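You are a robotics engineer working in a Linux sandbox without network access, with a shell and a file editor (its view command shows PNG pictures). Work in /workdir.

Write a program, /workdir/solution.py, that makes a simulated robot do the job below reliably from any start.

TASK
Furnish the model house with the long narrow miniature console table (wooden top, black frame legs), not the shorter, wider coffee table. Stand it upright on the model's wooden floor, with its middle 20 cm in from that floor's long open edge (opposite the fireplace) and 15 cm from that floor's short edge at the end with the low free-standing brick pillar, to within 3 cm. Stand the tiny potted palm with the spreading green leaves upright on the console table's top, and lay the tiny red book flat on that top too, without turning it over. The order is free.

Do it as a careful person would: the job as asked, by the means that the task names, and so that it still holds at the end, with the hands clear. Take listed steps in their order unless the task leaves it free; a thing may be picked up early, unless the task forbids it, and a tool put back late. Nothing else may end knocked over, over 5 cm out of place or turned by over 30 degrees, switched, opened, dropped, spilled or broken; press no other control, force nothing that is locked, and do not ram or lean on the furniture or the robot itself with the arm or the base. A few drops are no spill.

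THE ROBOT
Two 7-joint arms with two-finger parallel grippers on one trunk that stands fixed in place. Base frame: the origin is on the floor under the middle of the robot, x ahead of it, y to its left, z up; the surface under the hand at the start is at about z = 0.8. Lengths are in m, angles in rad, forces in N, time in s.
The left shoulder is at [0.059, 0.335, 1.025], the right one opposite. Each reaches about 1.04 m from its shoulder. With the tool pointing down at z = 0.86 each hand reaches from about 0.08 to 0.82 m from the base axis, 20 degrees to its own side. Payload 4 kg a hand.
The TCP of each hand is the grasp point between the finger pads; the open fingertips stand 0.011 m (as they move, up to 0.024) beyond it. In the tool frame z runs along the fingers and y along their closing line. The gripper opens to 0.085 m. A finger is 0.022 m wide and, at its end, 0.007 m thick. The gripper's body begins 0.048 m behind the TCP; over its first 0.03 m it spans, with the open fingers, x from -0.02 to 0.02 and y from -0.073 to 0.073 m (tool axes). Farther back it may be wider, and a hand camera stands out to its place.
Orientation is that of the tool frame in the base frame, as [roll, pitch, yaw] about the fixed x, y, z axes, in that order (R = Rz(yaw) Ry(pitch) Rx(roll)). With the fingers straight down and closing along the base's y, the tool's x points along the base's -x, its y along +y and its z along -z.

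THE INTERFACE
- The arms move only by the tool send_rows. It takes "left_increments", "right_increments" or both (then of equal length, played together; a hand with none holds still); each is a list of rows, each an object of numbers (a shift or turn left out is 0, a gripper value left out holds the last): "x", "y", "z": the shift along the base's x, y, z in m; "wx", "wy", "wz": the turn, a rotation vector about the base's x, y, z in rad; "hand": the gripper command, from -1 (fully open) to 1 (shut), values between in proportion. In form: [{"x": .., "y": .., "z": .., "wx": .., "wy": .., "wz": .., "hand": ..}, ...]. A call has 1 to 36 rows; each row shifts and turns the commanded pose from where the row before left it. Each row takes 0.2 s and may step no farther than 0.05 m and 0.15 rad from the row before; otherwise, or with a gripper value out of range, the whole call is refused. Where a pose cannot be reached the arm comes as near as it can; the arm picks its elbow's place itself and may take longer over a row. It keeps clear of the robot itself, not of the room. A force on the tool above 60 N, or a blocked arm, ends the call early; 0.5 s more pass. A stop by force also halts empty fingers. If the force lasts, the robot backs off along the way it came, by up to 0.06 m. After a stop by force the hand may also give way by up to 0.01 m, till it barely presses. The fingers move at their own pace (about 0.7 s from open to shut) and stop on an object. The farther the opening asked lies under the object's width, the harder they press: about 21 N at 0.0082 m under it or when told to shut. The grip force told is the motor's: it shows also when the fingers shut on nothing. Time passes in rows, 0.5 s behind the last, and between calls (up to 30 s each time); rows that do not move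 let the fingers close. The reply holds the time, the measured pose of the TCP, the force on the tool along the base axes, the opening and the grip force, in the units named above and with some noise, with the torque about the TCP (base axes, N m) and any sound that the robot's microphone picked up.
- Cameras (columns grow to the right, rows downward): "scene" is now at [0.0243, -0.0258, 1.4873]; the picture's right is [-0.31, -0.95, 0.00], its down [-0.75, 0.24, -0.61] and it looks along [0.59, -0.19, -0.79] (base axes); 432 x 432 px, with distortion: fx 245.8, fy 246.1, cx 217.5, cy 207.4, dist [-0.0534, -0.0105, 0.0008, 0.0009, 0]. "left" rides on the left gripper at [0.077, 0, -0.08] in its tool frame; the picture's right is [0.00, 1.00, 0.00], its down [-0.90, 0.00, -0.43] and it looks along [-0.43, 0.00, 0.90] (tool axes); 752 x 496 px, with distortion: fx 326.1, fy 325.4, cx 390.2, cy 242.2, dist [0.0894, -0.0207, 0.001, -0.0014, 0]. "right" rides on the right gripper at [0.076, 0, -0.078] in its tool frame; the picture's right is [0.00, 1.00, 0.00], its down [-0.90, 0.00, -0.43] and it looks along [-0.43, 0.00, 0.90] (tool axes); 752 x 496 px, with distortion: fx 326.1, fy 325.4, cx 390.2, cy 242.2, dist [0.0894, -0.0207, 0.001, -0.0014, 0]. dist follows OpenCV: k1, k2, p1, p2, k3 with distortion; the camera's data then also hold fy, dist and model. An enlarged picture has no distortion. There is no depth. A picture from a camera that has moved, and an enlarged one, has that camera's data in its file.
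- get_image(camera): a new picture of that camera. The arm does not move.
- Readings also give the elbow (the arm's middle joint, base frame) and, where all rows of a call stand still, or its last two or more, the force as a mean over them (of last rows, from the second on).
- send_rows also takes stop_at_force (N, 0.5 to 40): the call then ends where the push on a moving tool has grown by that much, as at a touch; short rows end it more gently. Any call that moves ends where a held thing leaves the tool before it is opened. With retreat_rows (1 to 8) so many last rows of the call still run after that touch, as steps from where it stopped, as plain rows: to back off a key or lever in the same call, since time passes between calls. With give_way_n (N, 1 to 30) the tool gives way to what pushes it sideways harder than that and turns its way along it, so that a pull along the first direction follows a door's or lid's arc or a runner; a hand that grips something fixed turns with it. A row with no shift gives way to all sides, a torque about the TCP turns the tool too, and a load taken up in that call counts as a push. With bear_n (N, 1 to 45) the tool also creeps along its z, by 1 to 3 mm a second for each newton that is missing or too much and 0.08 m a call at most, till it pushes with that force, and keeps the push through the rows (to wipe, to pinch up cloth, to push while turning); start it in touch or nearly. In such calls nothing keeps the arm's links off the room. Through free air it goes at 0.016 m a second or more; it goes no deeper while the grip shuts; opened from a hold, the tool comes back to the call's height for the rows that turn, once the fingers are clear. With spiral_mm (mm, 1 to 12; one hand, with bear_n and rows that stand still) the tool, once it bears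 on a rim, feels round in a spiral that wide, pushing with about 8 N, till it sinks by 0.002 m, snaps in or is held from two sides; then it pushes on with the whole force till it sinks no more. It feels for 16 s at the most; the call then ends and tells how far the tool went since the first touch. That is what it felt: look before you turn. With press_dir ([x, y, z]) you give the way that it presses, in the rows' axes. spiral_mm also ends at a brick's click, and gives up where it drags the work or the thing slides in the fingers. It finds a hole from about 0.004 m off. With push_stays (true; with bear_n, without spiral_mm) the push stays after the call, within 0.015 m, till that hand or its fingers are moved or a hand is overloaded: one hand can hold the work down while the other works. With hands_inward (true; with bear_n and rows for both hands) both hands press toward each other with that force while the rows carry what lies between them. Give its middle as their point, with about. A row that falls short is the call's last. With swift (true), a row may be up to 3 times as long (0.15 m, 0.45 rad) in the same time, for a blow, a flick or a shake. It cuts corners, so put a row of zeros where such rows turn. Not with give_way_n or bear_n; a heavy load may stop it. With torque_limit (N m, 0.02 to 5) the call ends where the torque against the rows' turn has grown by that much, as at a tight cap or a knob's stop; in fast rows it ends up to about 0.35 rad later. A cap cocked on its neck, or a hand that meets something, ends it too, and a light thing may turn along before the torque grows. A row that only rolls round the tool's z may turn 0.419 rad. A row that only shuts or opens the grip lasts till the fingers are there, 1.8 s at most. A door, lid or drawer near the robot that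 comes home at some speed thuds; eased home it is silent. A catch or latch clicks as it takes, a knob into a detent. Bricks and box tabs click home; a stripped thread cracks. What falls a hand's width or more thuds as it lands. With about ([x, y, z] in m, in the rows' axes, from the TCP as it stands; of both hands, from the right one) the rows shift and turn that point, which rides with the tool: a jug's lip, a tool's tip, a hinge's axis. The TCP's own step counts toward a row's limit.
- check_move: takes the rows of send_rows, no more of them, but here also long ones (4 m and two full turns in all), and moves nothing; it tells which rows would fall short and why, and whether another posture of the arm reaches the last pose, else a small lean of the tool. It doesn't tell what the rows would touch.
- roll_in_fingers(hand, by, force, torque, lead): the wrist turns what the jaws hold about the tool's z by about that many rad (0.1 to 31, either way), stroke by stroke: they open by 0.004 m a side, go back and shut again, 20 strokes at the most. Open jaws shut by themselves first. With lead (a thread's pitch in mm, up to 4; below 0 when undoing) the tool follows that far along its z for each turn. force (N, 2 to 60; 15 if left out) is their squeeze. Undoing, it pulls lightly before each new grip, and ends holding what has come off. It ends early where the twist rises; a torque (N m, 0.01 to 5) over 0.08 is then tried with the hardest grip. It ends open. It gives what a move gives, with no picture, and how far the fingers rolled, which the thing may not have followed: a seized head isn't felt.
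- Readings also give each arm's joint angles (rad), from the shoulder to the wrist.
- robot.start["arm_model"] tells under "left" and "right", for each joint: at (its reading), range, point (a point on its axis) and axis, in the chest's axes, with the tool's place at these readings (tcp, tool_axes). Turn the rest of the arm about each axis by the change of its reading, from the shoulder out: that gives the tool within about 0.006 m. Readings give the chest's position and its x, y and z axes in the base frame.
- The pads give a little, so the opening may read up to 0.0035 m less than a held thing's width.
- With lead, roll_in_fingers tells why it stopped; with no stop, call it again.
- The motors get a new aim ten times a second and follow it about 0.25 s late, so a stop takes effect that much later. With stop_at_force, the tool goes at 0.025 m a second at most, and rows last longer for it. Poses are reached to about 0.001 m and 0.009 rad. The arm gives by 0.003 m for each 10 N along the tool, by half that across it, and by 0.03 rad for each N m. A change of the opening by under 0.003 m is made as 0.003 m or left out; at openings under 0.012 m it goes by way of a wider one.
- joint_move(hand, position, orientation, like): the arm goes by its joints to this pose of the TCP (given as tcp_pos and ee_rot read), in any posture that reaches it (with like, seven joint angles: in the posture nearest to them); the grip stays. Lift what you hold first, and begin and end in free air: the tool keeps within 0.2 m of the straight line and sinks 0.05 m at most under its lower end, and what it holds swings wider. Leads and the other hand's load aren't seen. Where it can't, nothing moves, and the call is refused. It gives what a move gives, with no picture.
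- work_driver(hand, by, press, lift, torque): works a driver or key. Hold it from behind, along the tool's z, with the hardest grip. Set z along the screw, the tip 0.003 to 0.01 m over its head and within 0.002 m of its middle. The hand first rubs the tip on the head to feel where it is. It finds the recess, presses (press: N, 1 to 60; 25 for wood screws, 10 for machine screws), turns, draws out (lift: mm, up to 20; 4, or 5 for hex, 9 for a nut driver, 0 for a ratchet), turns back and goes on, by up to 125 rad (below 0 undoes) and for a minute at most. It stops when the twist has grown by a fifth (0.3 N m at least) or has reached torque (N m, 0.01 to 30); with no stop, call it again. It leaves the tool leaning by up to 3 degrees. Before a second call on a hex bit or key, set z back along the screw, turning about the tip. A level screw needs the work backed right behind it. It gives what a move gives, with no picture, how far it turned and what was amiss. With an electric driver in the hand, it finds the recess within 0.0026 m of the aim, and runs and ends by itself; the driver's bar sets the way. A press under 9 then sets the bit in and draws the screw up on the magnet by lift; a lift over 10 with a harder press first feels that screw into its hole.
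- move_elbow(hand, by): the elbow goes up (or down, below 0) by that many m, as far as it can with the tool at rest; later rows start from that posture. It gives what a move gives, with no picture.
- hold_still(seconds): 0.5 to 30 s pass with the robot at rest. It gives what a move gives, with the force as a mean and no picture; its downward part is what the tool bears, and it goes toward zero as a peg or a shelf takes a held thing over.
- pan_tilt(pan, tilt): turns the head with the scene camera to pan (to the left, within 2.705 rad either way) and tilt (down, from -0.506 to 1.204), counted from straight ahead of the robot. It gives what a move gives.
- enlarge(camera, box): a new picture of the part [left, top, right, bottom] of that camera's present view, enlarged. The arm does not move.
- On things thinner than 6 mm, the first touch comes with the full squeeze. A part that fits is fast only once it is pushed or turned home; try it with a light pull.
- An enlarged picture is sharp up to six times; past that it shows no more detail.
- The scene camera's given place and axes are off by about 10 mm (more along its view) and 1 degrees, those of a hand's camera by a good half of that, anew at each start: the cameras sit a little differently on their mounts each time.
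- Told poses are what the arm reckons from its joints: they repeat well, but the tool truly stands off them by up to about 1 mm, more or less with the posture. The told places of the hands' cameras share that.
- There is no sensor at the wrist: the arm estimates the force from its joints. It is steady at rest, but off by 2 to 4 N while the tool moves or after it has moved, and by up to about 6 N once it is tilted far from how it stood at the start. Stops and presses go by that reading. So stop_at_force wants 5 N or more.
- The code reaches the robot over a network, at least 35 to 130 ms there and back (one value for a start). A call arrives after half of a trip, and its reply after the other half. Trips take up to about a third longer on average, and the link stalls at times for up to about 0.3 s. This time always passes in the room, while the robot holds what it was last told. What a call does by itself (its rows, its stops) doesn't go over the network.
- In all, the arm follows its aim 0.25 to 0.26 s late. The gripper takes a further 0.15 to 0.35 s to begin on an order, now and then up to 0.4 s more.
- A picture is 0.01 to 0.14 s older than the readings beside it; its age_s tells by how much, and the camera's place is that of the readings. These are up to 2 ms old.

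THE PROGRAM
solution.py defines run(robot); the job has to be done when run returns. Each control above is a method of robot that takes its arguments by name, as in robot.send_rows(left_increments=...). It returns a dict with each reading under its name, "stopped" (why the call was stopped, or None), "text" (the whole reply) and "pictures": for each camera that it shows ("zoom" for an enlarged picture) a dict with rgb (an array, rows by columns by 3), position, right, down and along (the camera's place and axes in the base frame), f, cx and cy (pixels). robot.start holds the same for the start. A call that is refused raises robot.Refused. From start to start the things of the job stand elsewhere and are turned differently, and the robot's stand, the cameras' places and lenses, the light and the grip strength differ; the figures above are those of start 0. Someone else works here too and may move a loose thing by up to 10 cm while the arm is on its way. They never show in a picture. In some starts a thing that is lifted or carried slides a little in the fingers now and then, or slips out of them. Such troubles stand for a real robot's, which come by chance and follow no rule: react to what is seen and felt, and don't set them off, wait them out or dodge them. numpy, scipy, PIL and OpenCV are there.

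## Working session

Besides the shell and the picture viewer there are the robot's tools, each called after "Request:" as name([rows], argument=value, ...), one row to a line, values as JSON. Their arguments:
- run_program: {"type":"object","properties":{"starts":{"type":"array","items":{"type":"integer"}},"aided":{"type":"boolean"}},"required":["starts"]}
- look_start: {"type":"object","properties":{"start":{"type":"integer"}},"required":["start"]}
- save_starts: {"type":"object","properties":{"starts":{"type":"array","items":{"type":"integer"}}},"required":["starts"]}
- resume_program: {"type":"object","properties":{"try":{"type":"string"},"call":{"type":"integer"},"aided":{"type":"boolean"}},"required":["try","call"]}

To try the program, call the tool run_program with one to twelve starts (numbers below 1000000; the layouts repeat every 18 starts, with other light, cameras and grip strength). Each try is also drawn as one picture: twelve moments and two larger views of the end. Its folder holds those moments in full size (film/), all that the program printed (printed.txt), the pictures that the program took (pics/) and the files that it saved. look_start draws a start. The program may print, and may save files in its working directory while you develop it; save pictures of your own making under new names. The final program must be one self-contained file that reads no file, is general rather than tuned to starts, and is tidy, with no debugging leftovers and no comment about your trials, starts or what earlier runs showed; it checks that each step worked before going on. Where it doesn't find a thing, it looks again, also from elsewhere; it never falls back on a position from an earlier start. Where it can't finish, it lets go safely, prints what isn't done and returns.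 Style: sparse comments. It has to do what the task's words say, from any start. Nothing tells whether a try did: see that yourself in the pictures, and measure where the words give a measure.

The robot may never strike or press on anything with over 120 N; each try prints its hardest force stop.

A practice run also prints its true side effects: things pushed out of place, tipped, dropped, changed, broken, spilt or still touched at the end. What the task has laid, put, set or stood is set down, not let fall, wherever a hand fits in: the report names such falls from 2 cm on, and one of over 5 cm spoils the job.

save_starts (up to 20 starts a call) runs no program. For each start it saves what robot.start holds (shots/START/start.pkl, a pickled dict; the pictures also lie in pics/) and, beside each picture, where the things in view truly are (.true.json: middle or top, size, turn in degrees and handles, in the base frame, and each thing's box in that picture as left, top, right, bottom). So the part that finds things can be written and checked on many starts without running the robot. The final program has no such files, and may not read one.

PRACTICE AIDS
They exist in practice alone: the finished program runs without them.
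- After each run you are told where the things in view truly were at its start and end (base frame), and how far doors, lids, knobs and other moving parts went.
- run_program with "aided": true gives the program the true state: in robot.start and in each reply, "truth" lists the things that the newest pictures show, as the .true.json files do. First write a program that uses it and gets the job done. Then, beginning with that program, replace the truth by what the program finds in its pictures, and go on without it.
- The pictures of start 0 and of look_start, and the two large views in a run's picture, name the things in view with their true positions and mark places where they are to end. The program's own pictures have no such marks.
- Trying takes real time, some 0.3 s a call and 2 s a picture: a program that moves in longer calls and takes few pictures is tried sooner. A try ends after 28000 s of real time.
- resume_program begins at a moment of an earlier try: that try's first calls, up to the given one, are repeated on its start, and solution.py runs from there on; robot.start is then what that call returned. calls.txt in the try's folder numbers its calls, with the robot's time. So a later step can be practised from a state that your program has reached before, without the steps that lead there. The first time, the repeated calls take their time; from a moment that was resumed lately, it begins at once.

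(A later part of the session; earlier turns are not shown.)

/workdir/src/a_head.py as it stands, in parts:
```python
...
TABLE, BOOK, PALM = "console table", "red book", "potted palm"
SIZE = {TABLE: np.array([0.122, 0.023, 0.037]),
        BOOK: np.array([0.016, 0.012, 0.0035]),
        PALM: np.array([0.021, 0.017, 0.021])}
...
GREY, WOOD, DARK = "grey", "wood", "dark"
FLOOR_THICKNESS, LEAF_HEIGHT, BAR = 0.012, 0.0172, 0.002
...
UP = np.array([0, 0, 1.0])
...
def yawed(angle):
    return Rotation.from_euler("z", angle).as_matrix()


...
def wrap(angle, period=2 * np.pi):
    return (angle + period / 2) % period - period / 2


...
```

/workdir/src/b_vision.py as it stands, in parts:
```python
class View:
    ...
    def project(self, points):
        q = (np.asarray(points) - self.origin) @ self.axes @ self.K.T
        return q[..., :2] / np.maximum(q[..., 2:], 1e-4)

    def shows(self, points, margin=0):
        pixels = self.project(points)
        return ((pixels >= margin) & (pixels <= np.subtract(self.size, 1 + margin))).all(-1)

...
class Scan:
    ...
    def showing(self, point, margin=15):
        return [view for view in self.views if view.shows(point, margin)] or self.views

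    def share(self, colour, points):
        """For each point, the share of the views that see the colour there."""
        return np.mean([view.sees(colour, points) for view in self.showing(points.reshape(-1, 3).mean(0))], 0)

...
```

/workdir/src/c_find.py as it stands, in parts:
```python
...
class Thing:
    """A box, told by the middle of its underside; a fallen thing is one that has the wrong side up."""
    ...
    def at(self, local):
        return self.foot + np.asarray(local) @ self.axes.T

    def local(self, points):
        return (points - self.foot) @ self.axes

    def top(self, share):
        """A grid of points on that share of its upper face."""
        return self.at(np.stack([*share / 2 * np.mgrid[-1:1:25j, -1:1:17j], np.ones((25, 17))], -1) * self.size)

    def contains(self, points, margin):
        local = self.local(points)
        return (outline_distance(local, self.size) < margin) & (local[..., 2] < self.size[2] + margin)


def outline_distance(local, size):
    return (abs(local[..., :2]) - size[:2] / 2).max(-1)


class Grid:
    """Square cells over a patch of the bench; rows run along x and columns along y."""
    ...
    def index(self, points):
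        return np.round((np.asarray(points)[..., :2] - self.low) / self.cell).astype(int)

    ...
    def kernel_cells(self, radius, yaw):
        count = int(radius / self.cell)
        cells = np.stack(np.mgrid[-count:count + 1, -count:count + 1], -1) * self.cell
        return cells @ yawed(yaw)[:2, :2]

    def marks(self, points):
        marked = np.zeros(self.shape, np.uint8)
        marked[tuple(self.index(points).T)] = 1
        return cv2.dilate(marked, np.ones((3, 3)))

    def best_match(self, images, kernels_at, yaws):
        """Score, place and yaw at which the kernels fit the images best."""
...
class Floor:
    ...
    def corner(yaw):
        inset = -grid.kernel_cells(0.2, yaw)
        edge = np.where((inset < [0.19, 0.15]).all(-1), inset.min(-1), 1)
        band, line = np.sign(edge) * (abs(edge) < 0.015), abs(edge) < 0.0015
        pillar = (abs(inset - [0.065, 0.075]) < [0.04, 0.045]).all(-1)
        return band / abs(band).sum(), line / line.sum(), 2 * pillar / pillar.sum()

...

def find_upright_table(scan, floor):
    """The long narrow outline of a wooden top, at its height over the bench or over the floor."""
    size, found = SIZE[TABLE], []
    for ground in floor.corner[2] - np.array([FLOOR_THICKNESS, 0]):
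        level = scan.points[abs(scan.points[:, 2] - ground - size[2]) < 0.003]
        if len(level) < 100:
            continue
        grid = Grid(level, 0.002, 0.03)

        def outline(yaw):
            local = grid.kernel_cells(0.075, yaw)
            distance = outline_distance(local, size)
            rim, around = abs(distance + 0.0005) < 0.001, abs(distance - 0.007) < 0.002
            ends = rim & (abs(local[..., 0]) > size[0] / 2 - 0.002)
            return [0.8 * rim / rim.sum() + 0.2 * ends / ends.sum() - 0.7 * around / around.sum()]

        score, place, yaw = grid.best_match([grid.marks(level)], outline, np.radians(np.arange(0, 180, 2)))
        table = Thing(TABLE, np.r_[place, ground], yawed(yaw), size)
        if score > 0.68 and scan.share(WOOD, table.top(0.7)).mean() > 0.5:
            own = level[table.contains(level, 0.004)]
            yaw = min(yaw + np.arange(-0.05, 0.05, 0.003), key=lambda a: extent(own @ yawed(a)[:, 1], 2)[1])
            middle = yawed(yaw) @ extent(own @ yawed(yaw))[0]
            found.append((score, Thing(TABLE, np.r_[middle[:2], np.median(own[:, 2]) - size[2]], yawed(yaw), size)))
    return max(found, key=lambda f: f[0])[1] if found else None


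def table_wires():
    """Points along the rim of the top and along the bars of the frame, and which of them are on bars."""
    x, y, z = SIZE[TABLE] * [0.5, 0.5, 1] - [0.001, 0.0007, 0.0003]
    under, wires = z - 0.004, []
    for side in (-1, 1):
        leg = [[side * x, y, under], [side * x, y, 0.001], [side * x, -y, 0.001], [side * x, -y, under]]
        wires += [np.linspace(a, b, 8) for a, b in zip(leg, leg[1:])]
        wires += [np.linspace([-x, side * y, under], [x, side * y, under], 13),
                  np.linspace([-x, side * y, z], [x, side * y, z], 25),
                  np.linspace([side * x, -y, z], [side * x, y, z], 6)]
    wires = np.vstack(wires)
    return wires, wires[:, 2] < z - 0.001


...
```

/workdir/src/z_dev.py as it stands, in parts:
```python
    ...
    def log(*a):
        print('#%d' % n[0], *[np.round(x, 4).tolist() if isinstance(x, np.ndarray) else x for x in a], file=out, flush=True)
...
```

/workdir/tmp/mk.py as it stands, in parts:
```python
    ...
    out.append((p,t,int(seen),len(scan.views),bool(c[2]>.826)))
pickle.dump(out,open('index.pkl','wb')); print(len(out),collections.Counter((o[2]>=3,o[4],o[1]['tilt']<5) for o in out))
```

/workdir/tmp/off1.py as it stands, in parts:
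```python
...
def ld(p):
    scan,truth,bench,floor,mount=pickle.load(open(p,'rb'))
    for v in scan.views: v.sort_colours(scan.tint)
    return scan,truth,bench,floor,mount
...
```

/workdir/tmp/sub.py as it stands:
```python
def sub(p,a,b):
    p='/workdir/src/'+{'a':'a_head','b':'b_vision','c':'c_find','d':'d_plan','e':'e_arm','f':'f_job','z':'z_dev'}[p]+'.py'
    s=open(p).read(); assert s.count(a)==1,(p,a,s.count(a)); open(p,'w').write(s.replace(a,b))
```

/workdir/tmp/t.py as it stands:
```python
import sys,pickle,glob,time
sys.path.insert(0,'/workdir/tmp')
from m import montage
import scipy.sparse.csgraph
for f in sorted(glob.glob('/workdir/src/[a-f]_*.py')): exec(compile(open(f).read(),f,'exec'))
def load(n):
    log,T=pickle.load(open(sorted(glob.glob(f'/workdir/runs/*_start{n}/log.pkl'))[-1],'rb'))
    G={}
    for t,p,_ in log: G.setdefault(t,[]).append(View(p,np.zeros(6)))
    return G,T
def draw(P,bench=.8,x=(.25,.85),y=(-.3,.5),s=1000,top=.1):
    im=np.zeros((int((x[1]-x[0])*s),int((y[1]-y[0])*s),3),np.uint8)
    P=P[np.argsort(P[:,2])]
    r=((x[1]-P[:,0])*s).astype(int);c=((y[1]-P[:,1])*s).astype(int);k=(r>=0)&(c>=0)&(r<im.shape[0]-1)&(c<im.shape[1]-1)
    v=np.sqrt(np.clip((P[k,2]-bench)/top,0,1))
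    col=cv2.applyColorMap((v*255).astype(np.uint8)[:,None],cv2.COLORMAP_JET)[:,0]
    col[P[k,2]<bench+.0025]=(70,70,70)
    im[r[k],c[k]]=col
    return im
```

View /workdir/tmp/a.png

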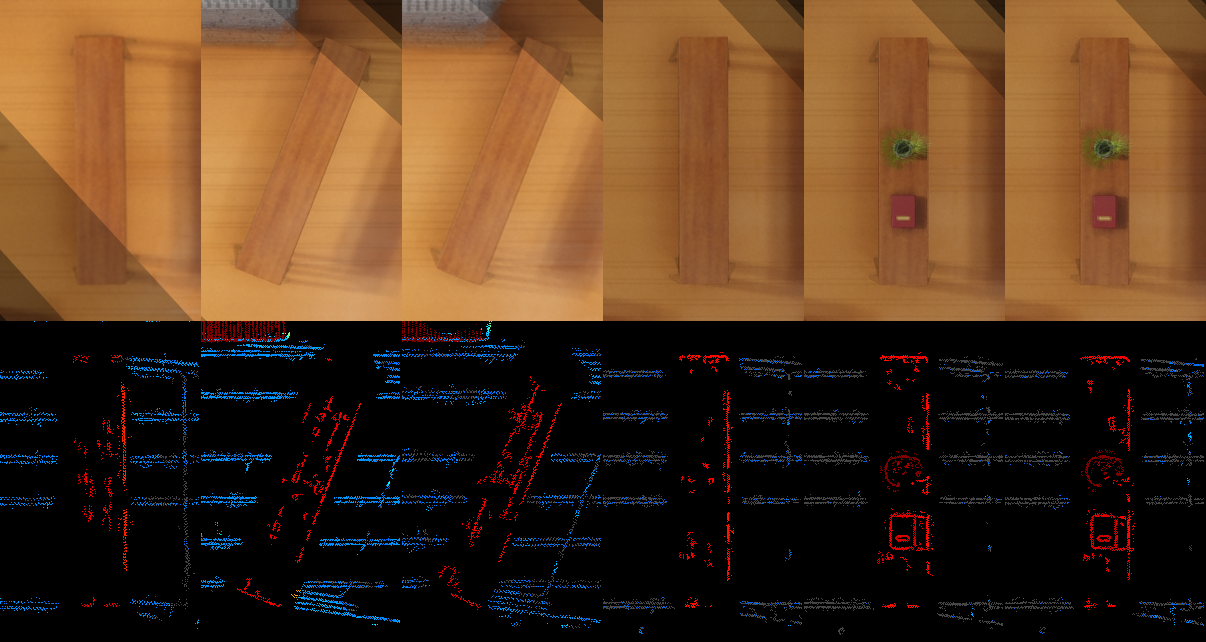

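```bash
cd /workdir/tmp && python3 - <<'EOF'
from sub import sub
s=open('/workdir/src/c_find.py').read()
a=s.index('def find_upright_table'); b=s.index('def table_wires')
sub('c',s[a:b],'''def colour_slopes(views, points):
    """Colour gradients along both axes of a grid of points, as a mean over the views that show each point."""
    total, count = 0, 1e-6
    for view in views:
        patch = cv2.remap(cv2.GaussianBlur(view.rgb, (0, 0), 1), np.float32(view.project(points)), None, cv2.INTER_LINEAR)
        logs = np.log(patch.astype(np.float32) + 25)
        shown = view.shows(points, 6)[..., None]
        total = total + shown * np.array(np.gradient(3 * logs - 2 * logs.mean(-1, keepdims=True), axis=(0, 1)))
        count = count + shown
    return total / count


def fit_top(views, table):
    """Moves the table to where the four sides of its top show best; tells how clear the faintest is."""
    cell, best = 0.0005, (-np.inf,)
    cells = np.stack(np.mgrid[-220:221, -80:81, 0:1], -1)[:, :, 0] * cell + table.size[2] * UP
    length, width = np.int32(np.round(table.size[:2] / cell))
    for turn in np.radians(np.arange(-3, 3.1, 0.75)):
        turned = replace(table, axes=table.axes @ yawed(turn))
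        along, across = colour_slopes(views, turned.at(cells))
        ends = np.linalg.norm(cv2.blur(along, (width - 6, 3)), axis=-1)[:, width // 2:-width // 2]
        sides = np.linalg.norm(cv2.blur(across, (3, length - 20)), axis=-1)[length // 2:-length // 2]
        edges = np.array([ends[:-length], ends[length:], sides[:, :-width], sides[:, width:]])
        scores = np.prod(edges.clip(0, 0.06) + 0.1 * edges, 0)
        if scores.max() > best[0]:
            i, j = np.unravel_index(scores.argmax(), scores.shape)
            foot = turned.at(cells[i + length // 2, j + width // 2] * [1, 1, 0])
            best = scores.max(), edges[:, i, j].min(), replace(turned, foot=foot)
    return best[1:]


def find_upright_table(scan, floor):
    """The long narrow outline of a wooden top, at its height over the bench or over the floor."""
    size, found = SIZE[TABLE], []

    def outline(yaw):
        distance = outline_distance(grid.kernel_cells(0.075, yaw), size)
        rim, around = abs(distance + 0.0005) < 0.001, abs(distance - 0.007) < 0.002
        return [rim / rim.sum() - 0.7 * around / around.sum()]

    for ground in floor.corner[2] - np.array([FLOOR_THICKNESS, 0]):
        level = rest = scan.points[abs(scan.points[:, 2] - ground - size[2]) < 0.003]
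        for _ in range(3):
            if len(rest) < 100:
                break
            grid = Grid(rest, 0.002, 0.03)
            score, place, yaw = grid.best_match([grid.marks(rest)], outline, np.radians(np.arange(0, 180, 2)))
            if score < 0.25:
                break
            guess = Thing(TABLE, np.r_[place, ground], yawed(yaw), size)
            rest = rest[~guess.contains(rest, 0.006)]
            guess.foot[2] = np.median(level[guess.contains(level, 0.004), 2]) - size[2]
            clarity, table = fit_top(scan.showing(guess.foot)[:6], guess)
            distance = outline_distance(table.local(level), size)
            inside, around = np.sum(distance < 0.002), np.sum(abs(distance - 0.008) < 0.004)
            wood = scan.share(WOOD, table.top(0.7)).mean()
            DEBUG.append((score, clarity, inside, around, wood, table))
            if clarity > 0.012 and inside > 100 + 3 * around and wood > 0.5:
                found.append((clarity, table))
    return max(found, key=lambda f: f[0])[1] if found else None


DEBUG = []


''')
EOF
cat > ev2.py <<'EOF'
from off1 import *
import t as T
rows=[]
I=pickle.load(open('index.pkl','rb')); part=int(sys.argv[1])
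for p,t,seen,nv,onfloor in I[part::2]:
    scan,truth,bench,floor,mount=ld(p); T.DEBUG.clear(); t0=time.time(); find_upright_table(scan,floor); dt=time.time()-t0
    C=[]
    for sc,cl,ins,ar,wood,u in T.DEBUG:
        e=(u.foot-t['centre']+.0185*UP)@yawed(np.radians(t['yaw']+90)); ey=np.degrees(wrap(u.yaw-np.radians(t['yaw']+90),np.pi))
        C.append((sc,cl,ins,ar,wood,*(e*1e3),ey))
    rows.append((p[-21:-4].replace('/scan',':'),t['tilt'],seen,nv,onfloor,dt,np.array(C).reshape(-1,9)))
pickle.dump(rows,open(f'rows{part}.pkl','wb'))
EOF
cat > ev3.py <<'EOF'
import pickle,numpy as np
np.set_printoptions(suppress=True,linewidth=160,precision=3)
rows=pickle.load(open('rows0.pkl','rb'))+pickle.load(open('rows1.pkl','rb'))
tr=[];fa=[];none=[]
for tag,tilt,seen,nv,onf,dt,C in rows:
    good=(np.linalg.norm(C[:,5:8],axis=1)<6)&(tilt<5)
    if seen>=3 and tilt<5:
        if good.any(): c=C[good]; tr.append((tag,onf,c[c[:,1].argmax()]))
        else: none.append((tag,C.round(3).tolist()))
    fa+=[(tag,tilt,seen,c) for c in C[~good]]
print('time',np.percentile([r[5] for r in rows],[50,100]),'no candidate',none)
for onf in (0,1):
    A=np.array([c for _,o,c in tr if o==onf]); A[:,3]=A[:,3]/A[:,2]; print(onf,len(A)); print(np.percentile(np.abs(A),[0,3,50,97,100],axis=0))
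fa=[f for f in fa if f[3][4]>.5 and f[3][2]>60+2*f[3][3]]; fa.sort(key=lambda f:-f[3][1]); print(len(fa))
for f in fa[:12]: print(*f)
EOF
(OMP_NUM_THREADS=1 python3 ev2.py 0 & OMP_NUM_THREADS=1 python3 ev2.py 1; wait) && python3 ev3.py
```

```text
time [0.716 2.618] no candidate [('_start106:111', [[0.937, 0.063, 2757.0, 191.0, 1.0, -31.521, 0.562, -0.129, 0.75], [0.507, 0.019, 3286.0, 76.0, 0.05, 34.932, 81.139, 1.677, 9.0]]), ('_start106:140', [[0.952, 0.067, 3045.0, 206.0, 1.0, -31.726, 0.732, -0.264, 0.0], [0.506, 0.011, 2168.0, 965.0, 0.295, 56.77, 75.137, 1.312, 3.5]]), ('_start109:113', [[0.848, 0.027, 521.0, 329.0, 1.0, 8.938, 24.173, 0.49, -0.25], [0.522, 0.019, 2571.0, 749.0, 0.264, 36.422, 75.381, 2.602, 2.0]]), ('_start109:129', [[0.794, 0.025, 478.0, 252.0, 1.0, 9.143, 23.721, 0.466, -0.5], [0.457, 0.018, 2501.0, 710.0, 0.279, 37.047, 74.925, 2.56, 2.0]]), ('_start109:145', [[0.773, 0.024, 370.0, 332.0, 1.0, 9.014, 23.972, 0.487, -0.25], [0.466, 0.017, 2531.0, 718.0, 0.269, 34.499, 75.215, 1.836, 2.0]]), ('_start109:175', [[0.831, 0.023, 510.0, 308.0, 1.0, 9.196, 24.214, 0.39, -0.5], [0.458, 0.017, 2596.0, 704.0, 0.258, 34.623, 75.375, 2.392, 2.0]]), ('_start111:174', [[0.902, 0.043, 1955.0, 180.0, 1.0, -36.969, -0.229, -0.165, 0.0], [0.386, 0.013, 2555.0, 551.0, 0.266, 35.881, 74.317, 0.519, 3.0]]), ('_start113:120', [[0.896, 0.024, 436.0, 946.0, 0.971, 10.838, 26.006, -0.448, 0.0], [0.307, 0.024, 1669.0, 385.0, 0.302, 38.706, 78.367, 0.664, 3.0]]), ('_start113:152', [[0.812, 0.029, 1966.0, 76.0, 1.0, -33.792, 1.992, -0.393, 0.0], [0.321, 0.022, 1961.0, 416.0, 0.301, 38.577, 78.3, 1.291, 3.0]]), ('_start113:184', [[0.784, 0.033, 1476.0, 144.0, 0.902, -34.122, 1.819, -0.91, 0.75], [0.314, 0.025, 1918.0, 416.0, 0.303, 38.744, 78.105, 1.107, 3.0]]), ('_start114:110',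 [[0.915, 0.033, 2780.0, 165.0, 1.0, -31.379, 0.116, -1.273, 0.5], [0.479, 0.022, 2446.0, 684.0, 0.272, 36.393, 76.199, 0.685, 3.0]]), ('_start114:142', [[0.9, 0.038, 1919.0, 184.0, 0.859, -31.55, -0.088, -1.619, 0.75], [0.487, 0.02, 2486.0, 729.0, 0.285, 36.512, 76.071, -0.734, 2.25]]), ('_start108:325', [[0.265, 0.007, 29.0, 9.0, 0.062, -35.406, -85.878, -13.59, 1.5], [0.782, 0.024, 1493.0, 160.0, 1.0, 29.314, 0.211, 0.622, 0.0], [0.563, 0.011, 2437.0, 416.0, 0.205, -55.186, -80.789, 1.996, 0.0]]), ('_start108:357', [[0.821, 0.022, 1157.0, 144.0, 0.871, 29.275, -1.371, 0.111, 0.0], [0.573, 0.018, 3158.0, 399.0, 0.144, -35.471, -81.497, 1.746, 7.0]]), ('_start109:046', [[0.699, 0.028, 348.0, 269.0, 1.0, 8.818, 24.283, 0.221, 0.25], [0.486, 0.019, 2551.0, 755.0, 0.268, 36.918, 75.374, 2.094, 2.0]]), ('_start109:077', [[0.813, 0.024, 554.0, 329.0, 1.0, 9.0, 24.166, -0.383, -0.5], [0.479, 0.015, 2577.0, 788.0, 0.276, 34.301, 75.243, 1.922, 2.0]]), ('_start109:184', [[0.569, 0.022, 1499.0, 283.0, 0.282, -65.036, 76.64, 0.717, 0.5], [0.415, 0.021, 0.0, 215.0, 1.0, 0.827, 24.068, -0.322, -1.0], [0.368, 0.021, 1351.0, 384.0, 0.269, 103.207, 114.025, 0.583, 32.5]]), ('_start109:406', [[0.842, 0.021, 571.0, 353.0, 1.0, 9.033, 23.899, -0.002, -0.5], [0.507, 0.021, 2584.0, 792.0, 0.284, 34.377, 75.016, 2.097, 2.0]]), ('_start109:437', [[0.82, 0.018, 535.0, 271.0, 1.0, 8.772, 24.346, -0.406, -0.25], [0.493, 0.018, 2586.0, 733.0, 0.279, 36.237, 75.533, 1.575, 2.0]]), ('_start109:046', [[0.686, 0.027, 328.0, 236.0, 1.0, 8.962, 23.966, -0.111, -1.0], [0.464, 0.016, 2581.0, 708.0, 0.265, 34.615, 75.125, 1.806, 2.0]]), ('_start109:062', [[0.792, 0.019, 511.0, 259.0, 0.985, 5.201, 22.857, -0.799, -1.25], [0.536, 0.026, 2628.0, 765.0, 0.266, 32.763, 75.45, 1.16, 2.0]]), ('_start109:094',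 [[0.843, 0.02, 597.0, 256.0, 1.0, 8.857, 24.077, -0.448, -0.5], [0.507, 0.014, 2587.0, 740.0, 0.27, 36.239, 75.286, 1.705, 2.0]]), ('_start109:123', [[0.822, 0.02, 366.0, 333.0, 1.0, 9.075, 23.963, -0.741, -0.25], [0.486, 0.019, 2594.0, 703.0, 0.262, 36.042, 75.633, 1.127, 2.0]]), ('_start109:154', [[0.816, 0.025, 1049.0, 165.0, 1.0, -34.228, 0.485, -0.495, -0.25], [0.471, 0.018, 2568.0, 706.0, 0.262, 35.861, 75.383, 1.848, 2.0]]), ('_start109:185', [[0.687, 0.025, 1094.0, 108.0, 0.869, -24.346, 0.661, -0.768, -0.25], [0.479, 0.019, 2500.0, 684.0, 0.279, 35.715, 75.149, 0.96, 2.0]]), ('_start106:046', [[0.911, 0.059, 2491.0, 181.0, 1.0, -31.465, 0.545, 0.868, 0.5], [0.518, 0.012, 2322.0, 652.0, 0.252, 27.465, 73.644, 2.199, 5.0]]), ('_start106:077', [[0.936, 0.052, 2165.0, 215.0, 1.0, -32.849, 0.234, -0.342, 0.75], [0.496, 0.012, 2262.0, 891.0, 0.311, 33.979, 73.22, 1.374, 3.0]]), ('_start106:109', [[0.98, 0.062, 3098.0, 187.0, 1.0, -31.585, 0.489, 0.989, 0.75], [0.498, 0.021, 3260.0, 75.0, 0.056, 34.889, 80.512, 2.461, 8.25]]), ('_start106:140', [[0.921, 0.057, 1990.0, 196.0, 0.892, -31.574, 0.598, 0.89, 0.0], [0.495, 0.014, 2230.0, 877.0, 0.286, 33.746, 73.319, 2.251, 4.0]]), ('_start115:110', [[0.925, 0.033, 2277.0, 201.0, 1.0, -38.231, -0.425, 1.028, 0.5], [0.569, 0.012, 2285.0, 1179.0, 0.318, 55.928, 73.522, 2.415, 4.5]]), ('_start115:142', [[0.858, 0.037, 1435.0, 251.0, 0.874, -37.902, -0.576, 0.174, 0.75], [0.577, 0.025, 0.0, 1642.0, 0.925, 3.478, 56.542, 1.711, 1.75]]), ('_start116:078', [[0.851, 0.029, 433.0, 1131.0, 1.0, 8.58, 25.149, 0.072, 0.5], [0.471, 0.016, 2549.0, 685.0, 0.268, 36.072, 76.358, 1.962, 3.0]]), ('_start116:110', [[0.87, 0.029, 2174.0, 184.0, 1.0, -32.025, 1.444, 0.4, 0.5], [0.493, 0.018, 2578.0, 694.0, 0.262, 36.109, 76.404, 2.275, 2.25]]),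 ('_start116:131', [[0.83, 0.034, 2385.0, 208.0, 1.0, -33.272, 1.123, -0.004, 0.75], [0.515, 0.017, 2529.0, 683.0, 0.278, 32.032, 75.74, 1.994, 3.0]]), ('_start117:140', [[0.725, 0.018, 1505.0, 157.0, 1.0, -34.225, 0.569, -2.222, -0.75], [0.507, 0.015, 1603.0, 629.0, 0.282, 35.096, 75.671, -0.245, 3.0]]), ('_start117:172', [[0.841, 0.028, 1681.0, 126.0, 0.878, -33.606, 0.556, -1.288, 0.0], [0.514, 0.018, 2498.0, 628.0, 0.252, 33.484, 76.028, 0.709, 2.25]]), ('_start120:316', [[0.801, 0.018, 393.0, 391.0, 0.99, -2.272, -24.892, 0.531, -1.0], [0.529, 0.025, 2415.0, 822.0, 0.284, -36.217, -74.995, 2.169, 1.25]]), ('_start120:344', [[0.794, 0.014, 472.0, 299.0, 0.913, -4.611, -24.069, 0.25, -0.5], [0.543, 0.021, 2576.0, 722.0, 0.265, -32.804, -75.455, 2.397, 1.25]]), ('_start120:372', [[0.68, 0.023, 200.0, 426.0, 0.977, -3.224, -24.113, 0.18, -1.0], [0.531, 0.018, 2526.0, 749.0, 0.237, -39.358, -75.693, 2.128, 2.0]]), ('_start120:401', [[0.736, 0.014, 237.0, 245.0, 0.974, -14.618, -24.299, 0.291, -1.0], [0.521, 0.017, 2477.0, 839.0, 0.314, -33.824, -74.098, 2.215, 2.0]]), ('_start120:432', [[0.894, 0.035, 1392.0, 131.0, 1.0, 30.969, -1.287, 0.656, -0.25], [0.486, 0.019, 2471.0, 836.0, 0.301, -34.069, -74.694, 1.396, 2.0]]), ('_start120:462', [[0.719, 0.034, 1072.0, 168.0, 1.0, 34.749, -1.231, 0.308, -0.25], [0.592, 0.022, 2615.0, 727.0, 0.258, -32.408, -75.461, 2.251, 0.5]]), ('_start120:494', [[0.85, 0.029, 1572.0, 147.0, 1.0, 34.469, -1.436, 0.307, -0.5], [0.587, 0.017, 2628.0, 800.0, 0.276, -32.075, -75.068, 2.253, 2.0]]), ('_start120:524', [[0.863, 0.04, 1481.0, 163.0, 1.0, 28.098, -1.075, 0.025, 0.0], [0.537, 0.021, 2635.0, 839.0, 0.251, -38.972, -75.529, 1.42, 2.0]]), ('_start120:557', [[0.863, 0.033, 1511.0, 151.0, 1.0, 27.955, -1.12, 0.654, 0.5], [0.536, 0.02, 2636.0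, 842.0, 0.273, -39.152, -75.068, 2.09, 2.0]]), ('_start120:590', [[0.949, 0.037, 1617.0, 123.0, 1.0, 27.705, -1.038, 0.243, -0.25], [0.55, 0.018, 2634.0, 862.0, 0.269, -38.813, -75.134, 1.903, 2.0]]), ('_start121:107', [[0.618, 0.023, 511.0, 234.0, 0.977, 4.575, 23.325, -2.153, -1.5], [0.57, 0.016, 3012.0, 420.0, 0.16, 53.641, 82.301, 1.238, 3.25]]), ('_start121:168', [[0.731, 0.024, 1256.0, 81.0, 1.0, -27.035, 0.054, -1.32, 0.0], [0.556, 0.018, 3530.0, 251.0, 0.141, 30.864, 79.668, 1.033, 4.5]]), ('_start121:200', [[0.612, 0.033, 1121.0, 71.0, 0.887, -26.666, 0.072, -0.998, 0.0], [0.584, 0.016, 2674.0, 537.0, 0.191, 56.334, 80.072, 0.664, 0.0]]), ('_start121:216', [[0.278, 0.031, 3.0, 72.0, 0.501, 51.872, 142.693, -12.738, 25.0], [0.584, 0.032, 1142.0, 1236.0, 0.035, 53.194, 105.834, 0.3, 3.0], [0.573, 0.02, 863.0, 61.0, 0.881, -28.379, 0.449, -1.194, 0.0], [0.312, 0.029, 1165.0, 135.0, 0.294, 87.402, 132.46, 0.169, 89.0]]), ('_start121:262', [[0.75, 0.05, 772.0, 135.0, 0.892, -32.469, -0.097, -0.681, -0.75], [0.314, 0.014, 505.0, 109.0, 0.04, -64.282, 72.603, 1.268, 3.0]]), ('_start121:294', [[0.443, 0.012, 1.0, 32.0, 0.114, 31.843, 84.825, -13.587, 6.25], [0.538, 0.016, 355.0, 83.0, 0.899, -33.946, 0.658, 0.358, 0.75], [0.538, 0.028, 1006.0, 1306.0, 0.063, 58.689, 107.811, 1.006, 7.0], [0.314, 0.027, 436.0, 776.0, 0.118, -69.531, 98.798, 1.554, 3.0]]), ('_start121:358', [[0.713, 0.032, 1192.0, 95.0, 0.883, -28.276, 0.168, -0.744, 0.0], [0.609, 0.022, 2516.0, 561.0, 0.196, 56.859, 79.529, 1.23, 0.75]]), ('_start121:387', [[0.725, 0.03, 782.0, 138.0, 0.892, -43.558, 0.485, -1.01, 0.0], [0.582, 0.021, 2986.0, 487.0, 0.162, 50.814, 81.033, 0.837, 2.25]]), ('_start101:167', [[0.936, 0.031, 3142.0, 195.0, 1.0, -24.273, 0.238, -0.415, 0.0], [0.564, 0.023, 2073.0, 840.0, 0.311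, 3.604, 71.243, 1.322, 3.0]]), ('_start101:199', [[0.816, 0.032, 2012.0, 156.0, 0.885, -23.555, 0.117, -0.471, 0.0], [0.53, 0.022, 1939.0, 797.0, 0.299, 3.349, 71.622, 1.164, 3.0]]), ('_start102:167', [[0.88, 0.025, 2053.0, 171.0, 1.0, -30.193, -0.056, 0.118, 0.5], [0.542, 0.015, 2432.0, 998.0, 0.3, 57.032, 77.32, 1.307, 3.0]]), ('_start102:199', [[0.777, 0.031, 1776.0, 154.0, 0.883, -29.937, -0.681, -0.035, 0.75], [0.523, 0.018, 2303.0, 1087.0, 0.307, 57.151, 76.93, 1.049, 4.0]]), ('_start103:110', [[0.91, 0.027, 2442.0, 186.0, 1.0, -33.941, -0.118, 0.331, 0.5], [0.532, 0.013, 2657.0, 914.0, 0.294, 33.384, 73.622, 1.888, 3.0]]), ('_start103:142', [[0.908, 0.029, 1967.0, 281.0, 0.868, -32.448, 0.146, 0.199, 0.75], [0.516, 0.016, 2345.0, 1030.0, 0.309, 57.053, 75.306, 1.793, 3.75]]), ('_start104:109', [[0.906, 0.035, 2661.0, 174.0, 1.0, -32.936, 0.473, 0.499, 0.75], [0.541, 0.021, 0.0, 1611.0, 0.925, 2.526, 56.292, 1.663, 4.75]]), ('_start104:141', [[0.899, 0.039, 2065.0, 246.0, 0.871, -31.74, 0.518, -0.032, 0.0], [0.543, 0.016, 0.0, 1811.0, 0.842, 3.136, 59.128, 1.181, 0.75]]), ('_start106:164', [[0.931, 0.063, 2441.0, 216.0, 1.0, -31.724, 0.579, -0.77, 0.75], [0.506, 0.013, 2290.0, 912.0, 0.29, 36.602, 73.618, 0.892, 3.0]]), ('_start106:196', [[0.878, 0.055, 2215.0, 215.0, 0.868, -31.92, 0.283, -1.014, 0.75], [0.513, 0.013, 2261.0, 889.0, 0.289, 33.902, 73.671, 0.708, 3.0]]), ('_start106:046', [[0.96, 0.066, 2786.0, 219.0, 1.0, -31.768, 0.736, -0.448, 0.0], [0.505, 0.019, 3326.0, 61.0, 0.045, 34.634, 81.425, 1.445, 9.0]]), ('_start106:077', [[0.953, 0.054, 2735.0, 207.0, 1.0, -31.89, 0.622, -0.701, 0.5], [0.486, 0.02, 3173.0, 93.0, 0.052, 34.64, 80.993, 1.099, 9.0]]), ('_start106:109', [[0.972, 0.065, 2757.0, 205.0, 1.0, -31.799, 0.577, -0.425, 0.0], [0.496, 0.019, 2187.0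, 771.0, 0.267, 35.511, 74.15, 1.164, 3.0]]), ('_start106:140', [[0.909, 0.063, 1989.0, 206.0, 0.892, -31.884, 0.686, -0.367, 0.0], [0.503, 0.019, 2225.0, 875.0, 0.284, 35.952, 73.787, 1.283, 3.0]]), ('_start107:110', [[0.905, 0.046, 2345.0, 220.0, 1.0, -29.747, -0.254, 0.961, -0.25], [0.481, 0.018, 2515.0, 848.0, 0.292, 32.47, 73.211, 1.967, 4.5]]), ('_start107:141', [[0.866, 0.041, 1864.0, 204.0, 0.864, -29.74, -0.213, 0.684, 0.25], [0.478, 0.019, 3332.0, 215.0, 0.098, 54.894, 82.153, 2.259, 8.0]]), ('_start112:110', [[0.905, 0.035, 2906.0, 242.0, 1.0, -28.821, 0.301, 0.67, 0.0], [0.495, 0.021, 2341.0, 814.0, 0.284, 36.509, 75.584, 2.569, 3.0]]), ('_start112:142', [[0.894, 0.037, 2195.0, 214.0, 0.889, -29.447, 0.428, 0.501, 0.0], [0.492, 0.019, 2341.0, 782.0, 0.267, 34.557, 76.081, 1.726, 3.5]]), ('_start116:171', [[0.795, 0.037, 1462.0, 165.0, 0.881, -33.52, 0.981, 0.075, 0.75], [0.522, 0.016, 2449.0, 671.0, 0.259, 31.765, 76.097, 1.53, 3.0]]), ('_start118:142', [[0.877, 0.028, 726.0, 1192.0, 0.999, 2.525, 23.509, 0.789, -0.75], [0.558, 0.041, 0.0, 1858.0, 0.881, 6.35, 54.05, 2.83, 2.25]]), ('_start118:174', [[0.916, 0.037, 2384.0, 174.0, 1.0, -27.547, 0.767, 0.538, 0.0], [0.549, 0.04, 0.0, 2157.0, 0.869, 6.739, 54.824, 0.903, 3.5]]), ('_start118:206', [[0.859, 0.04, 2099.0, 171.0, 0.885, -27.39, 0.936, 0.976, 0.0], [0.539, 0.038, 0.0, 2234.0, 0.851, 6.754, 55.16, 2.847, 4.25]]), ('_start119:137', [[0.842, 0.044, 1582.0, 247.0, 1.0, -34.675, -1.126, 0.428, 0.75], [0.6, 0.012, 2610.0, 827.0, 0.271, 33.065, 72.681, 2.017, 3.0]]), ('_start119:170', [[0.789, 0.044, 1271.0, 223.0, 0.954, -35.189, -0.921, 0.246, 1.0], [0.598, 0.015, 1997.0, 781.0, 0.333, 9.934, 71.84, 1.999, -1.5]]), ('_start121:208', [[0.341, 0.032, 14.0, 69.0, 0.044, 59.101, 88.955, -13.943, 3.25], [0.624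, 0.026, 1012.0, 56.0, 0.888, -26.26, 0.324, -0.721, 0.0], [0.617, 0.021, 2331.0, 335.0, 0.155, 52.708, 81.462, 1.351, 3.0]]), ('_start121:270', [[0.622, 0.023, 2706.0, 445.0, 0.166, 52.408, 81.244, 0.441, 3.0], [0.606, 0.032, 872.0, 32.0, 0.888, -26.563, 0.236, -0.641, 0.0]]), ('_start121:366', [[0.77, 0.031, 1275.0, 78.0, 0.881, -27.92, -0.018, -0.93, 0.75], [0.611, 0.021, 2835.0, 424.0, 0.158, 53.07, 81.52, 0.182, 3.0]]), ('_start123:360', [[0.916, 0.027, 246.0, 331.0, 1.0, -8.112, -24.021, 0.077, 0.75], [0.567, 0.018, 2444.0, 760.0, 0.287, -33.95, -74.902, 2.161, 2.25]]), ('_start123:390', [[0.758, 0.028, 448.0, 322.0, 1.0, -4.472, -23.203, -0.532, -0.25], [0.579, 0.014, 3196.0, 284.0, 0.095, -37.102, -81.03, 2.118, -2.25]]), ('_start123:421', [[0.804, 0.043, 1552.0, 218.0, 1.0, 26.443, -0.019, -0.169, 0.0], [0.59, 0.013, 3183.0, 285.0, 0.174, -28.638, -77.825, 1.501, 3.0]]), ('_start123:453', [[0.895, 0.044, 1536.0, 147.0, 0.874, 29.035, 0.034, 0.15, 0.75], [0.583, 0.011, 3142.0, 243.0, 0.165, -30.491, -78.117, 2.065, 3.0]]), ('_start124:111', [[0.801, 0.04, 1131.0, 224.0, 1.0, -34.628, -0.75, 1.897, 0.0], [0.542, 0.016, 2332.0, 787.0, 0.275, 36.105, 72.743, 2.757, 3.0]]), ('_start124:142', [[0.844, 0.047, 1086.0, 240.0, 0.875, -34.886, -0.707, 1.127, 0.0], [0.484, 0.017, 2478.0, 832.0, 0.296, 58.299, 74.147, 2.687, 4.5]])]
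0 72
[[   0.786    0.058 1165.       0.       0.988    0.005    0.001    0.024    0.   ]
 [   0.848    0.061 1751.29     0.       0.999    0.019    0.003    0.037    0.   ]
 [   0.966    0.092 3299.5      0.       1.       0.247    0.322    0.722    0.   ]
 [   0.998    0.144 4875.76     0.021    1.       1.029    1.456    1.673    0.5  ]
 [   1.       0.188 4934.       0.026    1.       1.199    1.819    1.998    0.75 ]]
1 63
[[   0.364    0.007  362.       0.       0.862    0.004    0.004    0.022    0.   ]
 [   0.646    0.011  538.38     0.       0.895    0.004    0.023    0.058    0.   ]
 [   0.839    0.024 2076.       0.       1.       0.237    0.544    0.363    0.25 ]
 [   0.952    0.042 3588.64     0.002    1.       0.965    1.757    1.357    1.035]
 [   0.957    0.048 3734.       0.01     1.       2.037    3.195    1.771    3.75 ]]
169
_start108:156 49 2 [  0.358   0.07  401.      0.      0.972  -2.271 -10.911  -1.417  -4.   ]
_start106:140 0 4 [   0.952    0.067 3045.     206.       1.     -31.726    0.732   -0.264    0.   ]
_start108:054 49 4 [   0.501    0.067 1348.      29.       0.916   -1.228  -10.659    0.175   -4.   ]
_start106:046 0 4 [   0.96     0.066 2786.     219.       1.     -31.768    0.736   -0.448    0.   ]
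_start106:109 0 4 [   0.972    0.065 2757.     205.       1.     -31.799    0.577   -0.425    0.   ]
_start106:111 0 4 [   0.937    0.063 2757.     191.       1.     -31.521    0.562   -0.129    0.75 ]
_start106:140 0 4 [   0.909    0.063 1989.     206.       0.892  -31.884    0.686   -0.367    0.   ]
_start106:164 0 4 [   0.931    0.063 2441.     216.       1.     -31.724    0.579   -0.77     0.75 ]
_start106:109 0 4 [   0.98     0.062 3098.     187.       1.     -31.585    0.489    0.989    0.75 ]
_start121:318 0 0 [   0.449    0.06   712.     229.       1.      47.291 -214.503  -14.528  -88.75 ]
_start100:154 90 4 [   0.481    0.06  1756.     132.       0.841    1.481   10.284   -7.903    2.   ]
_start120:078 49 3 [  0.521   0.06  902.     50.      0.702  -0.56    4.109   0.348   0.   ]
```

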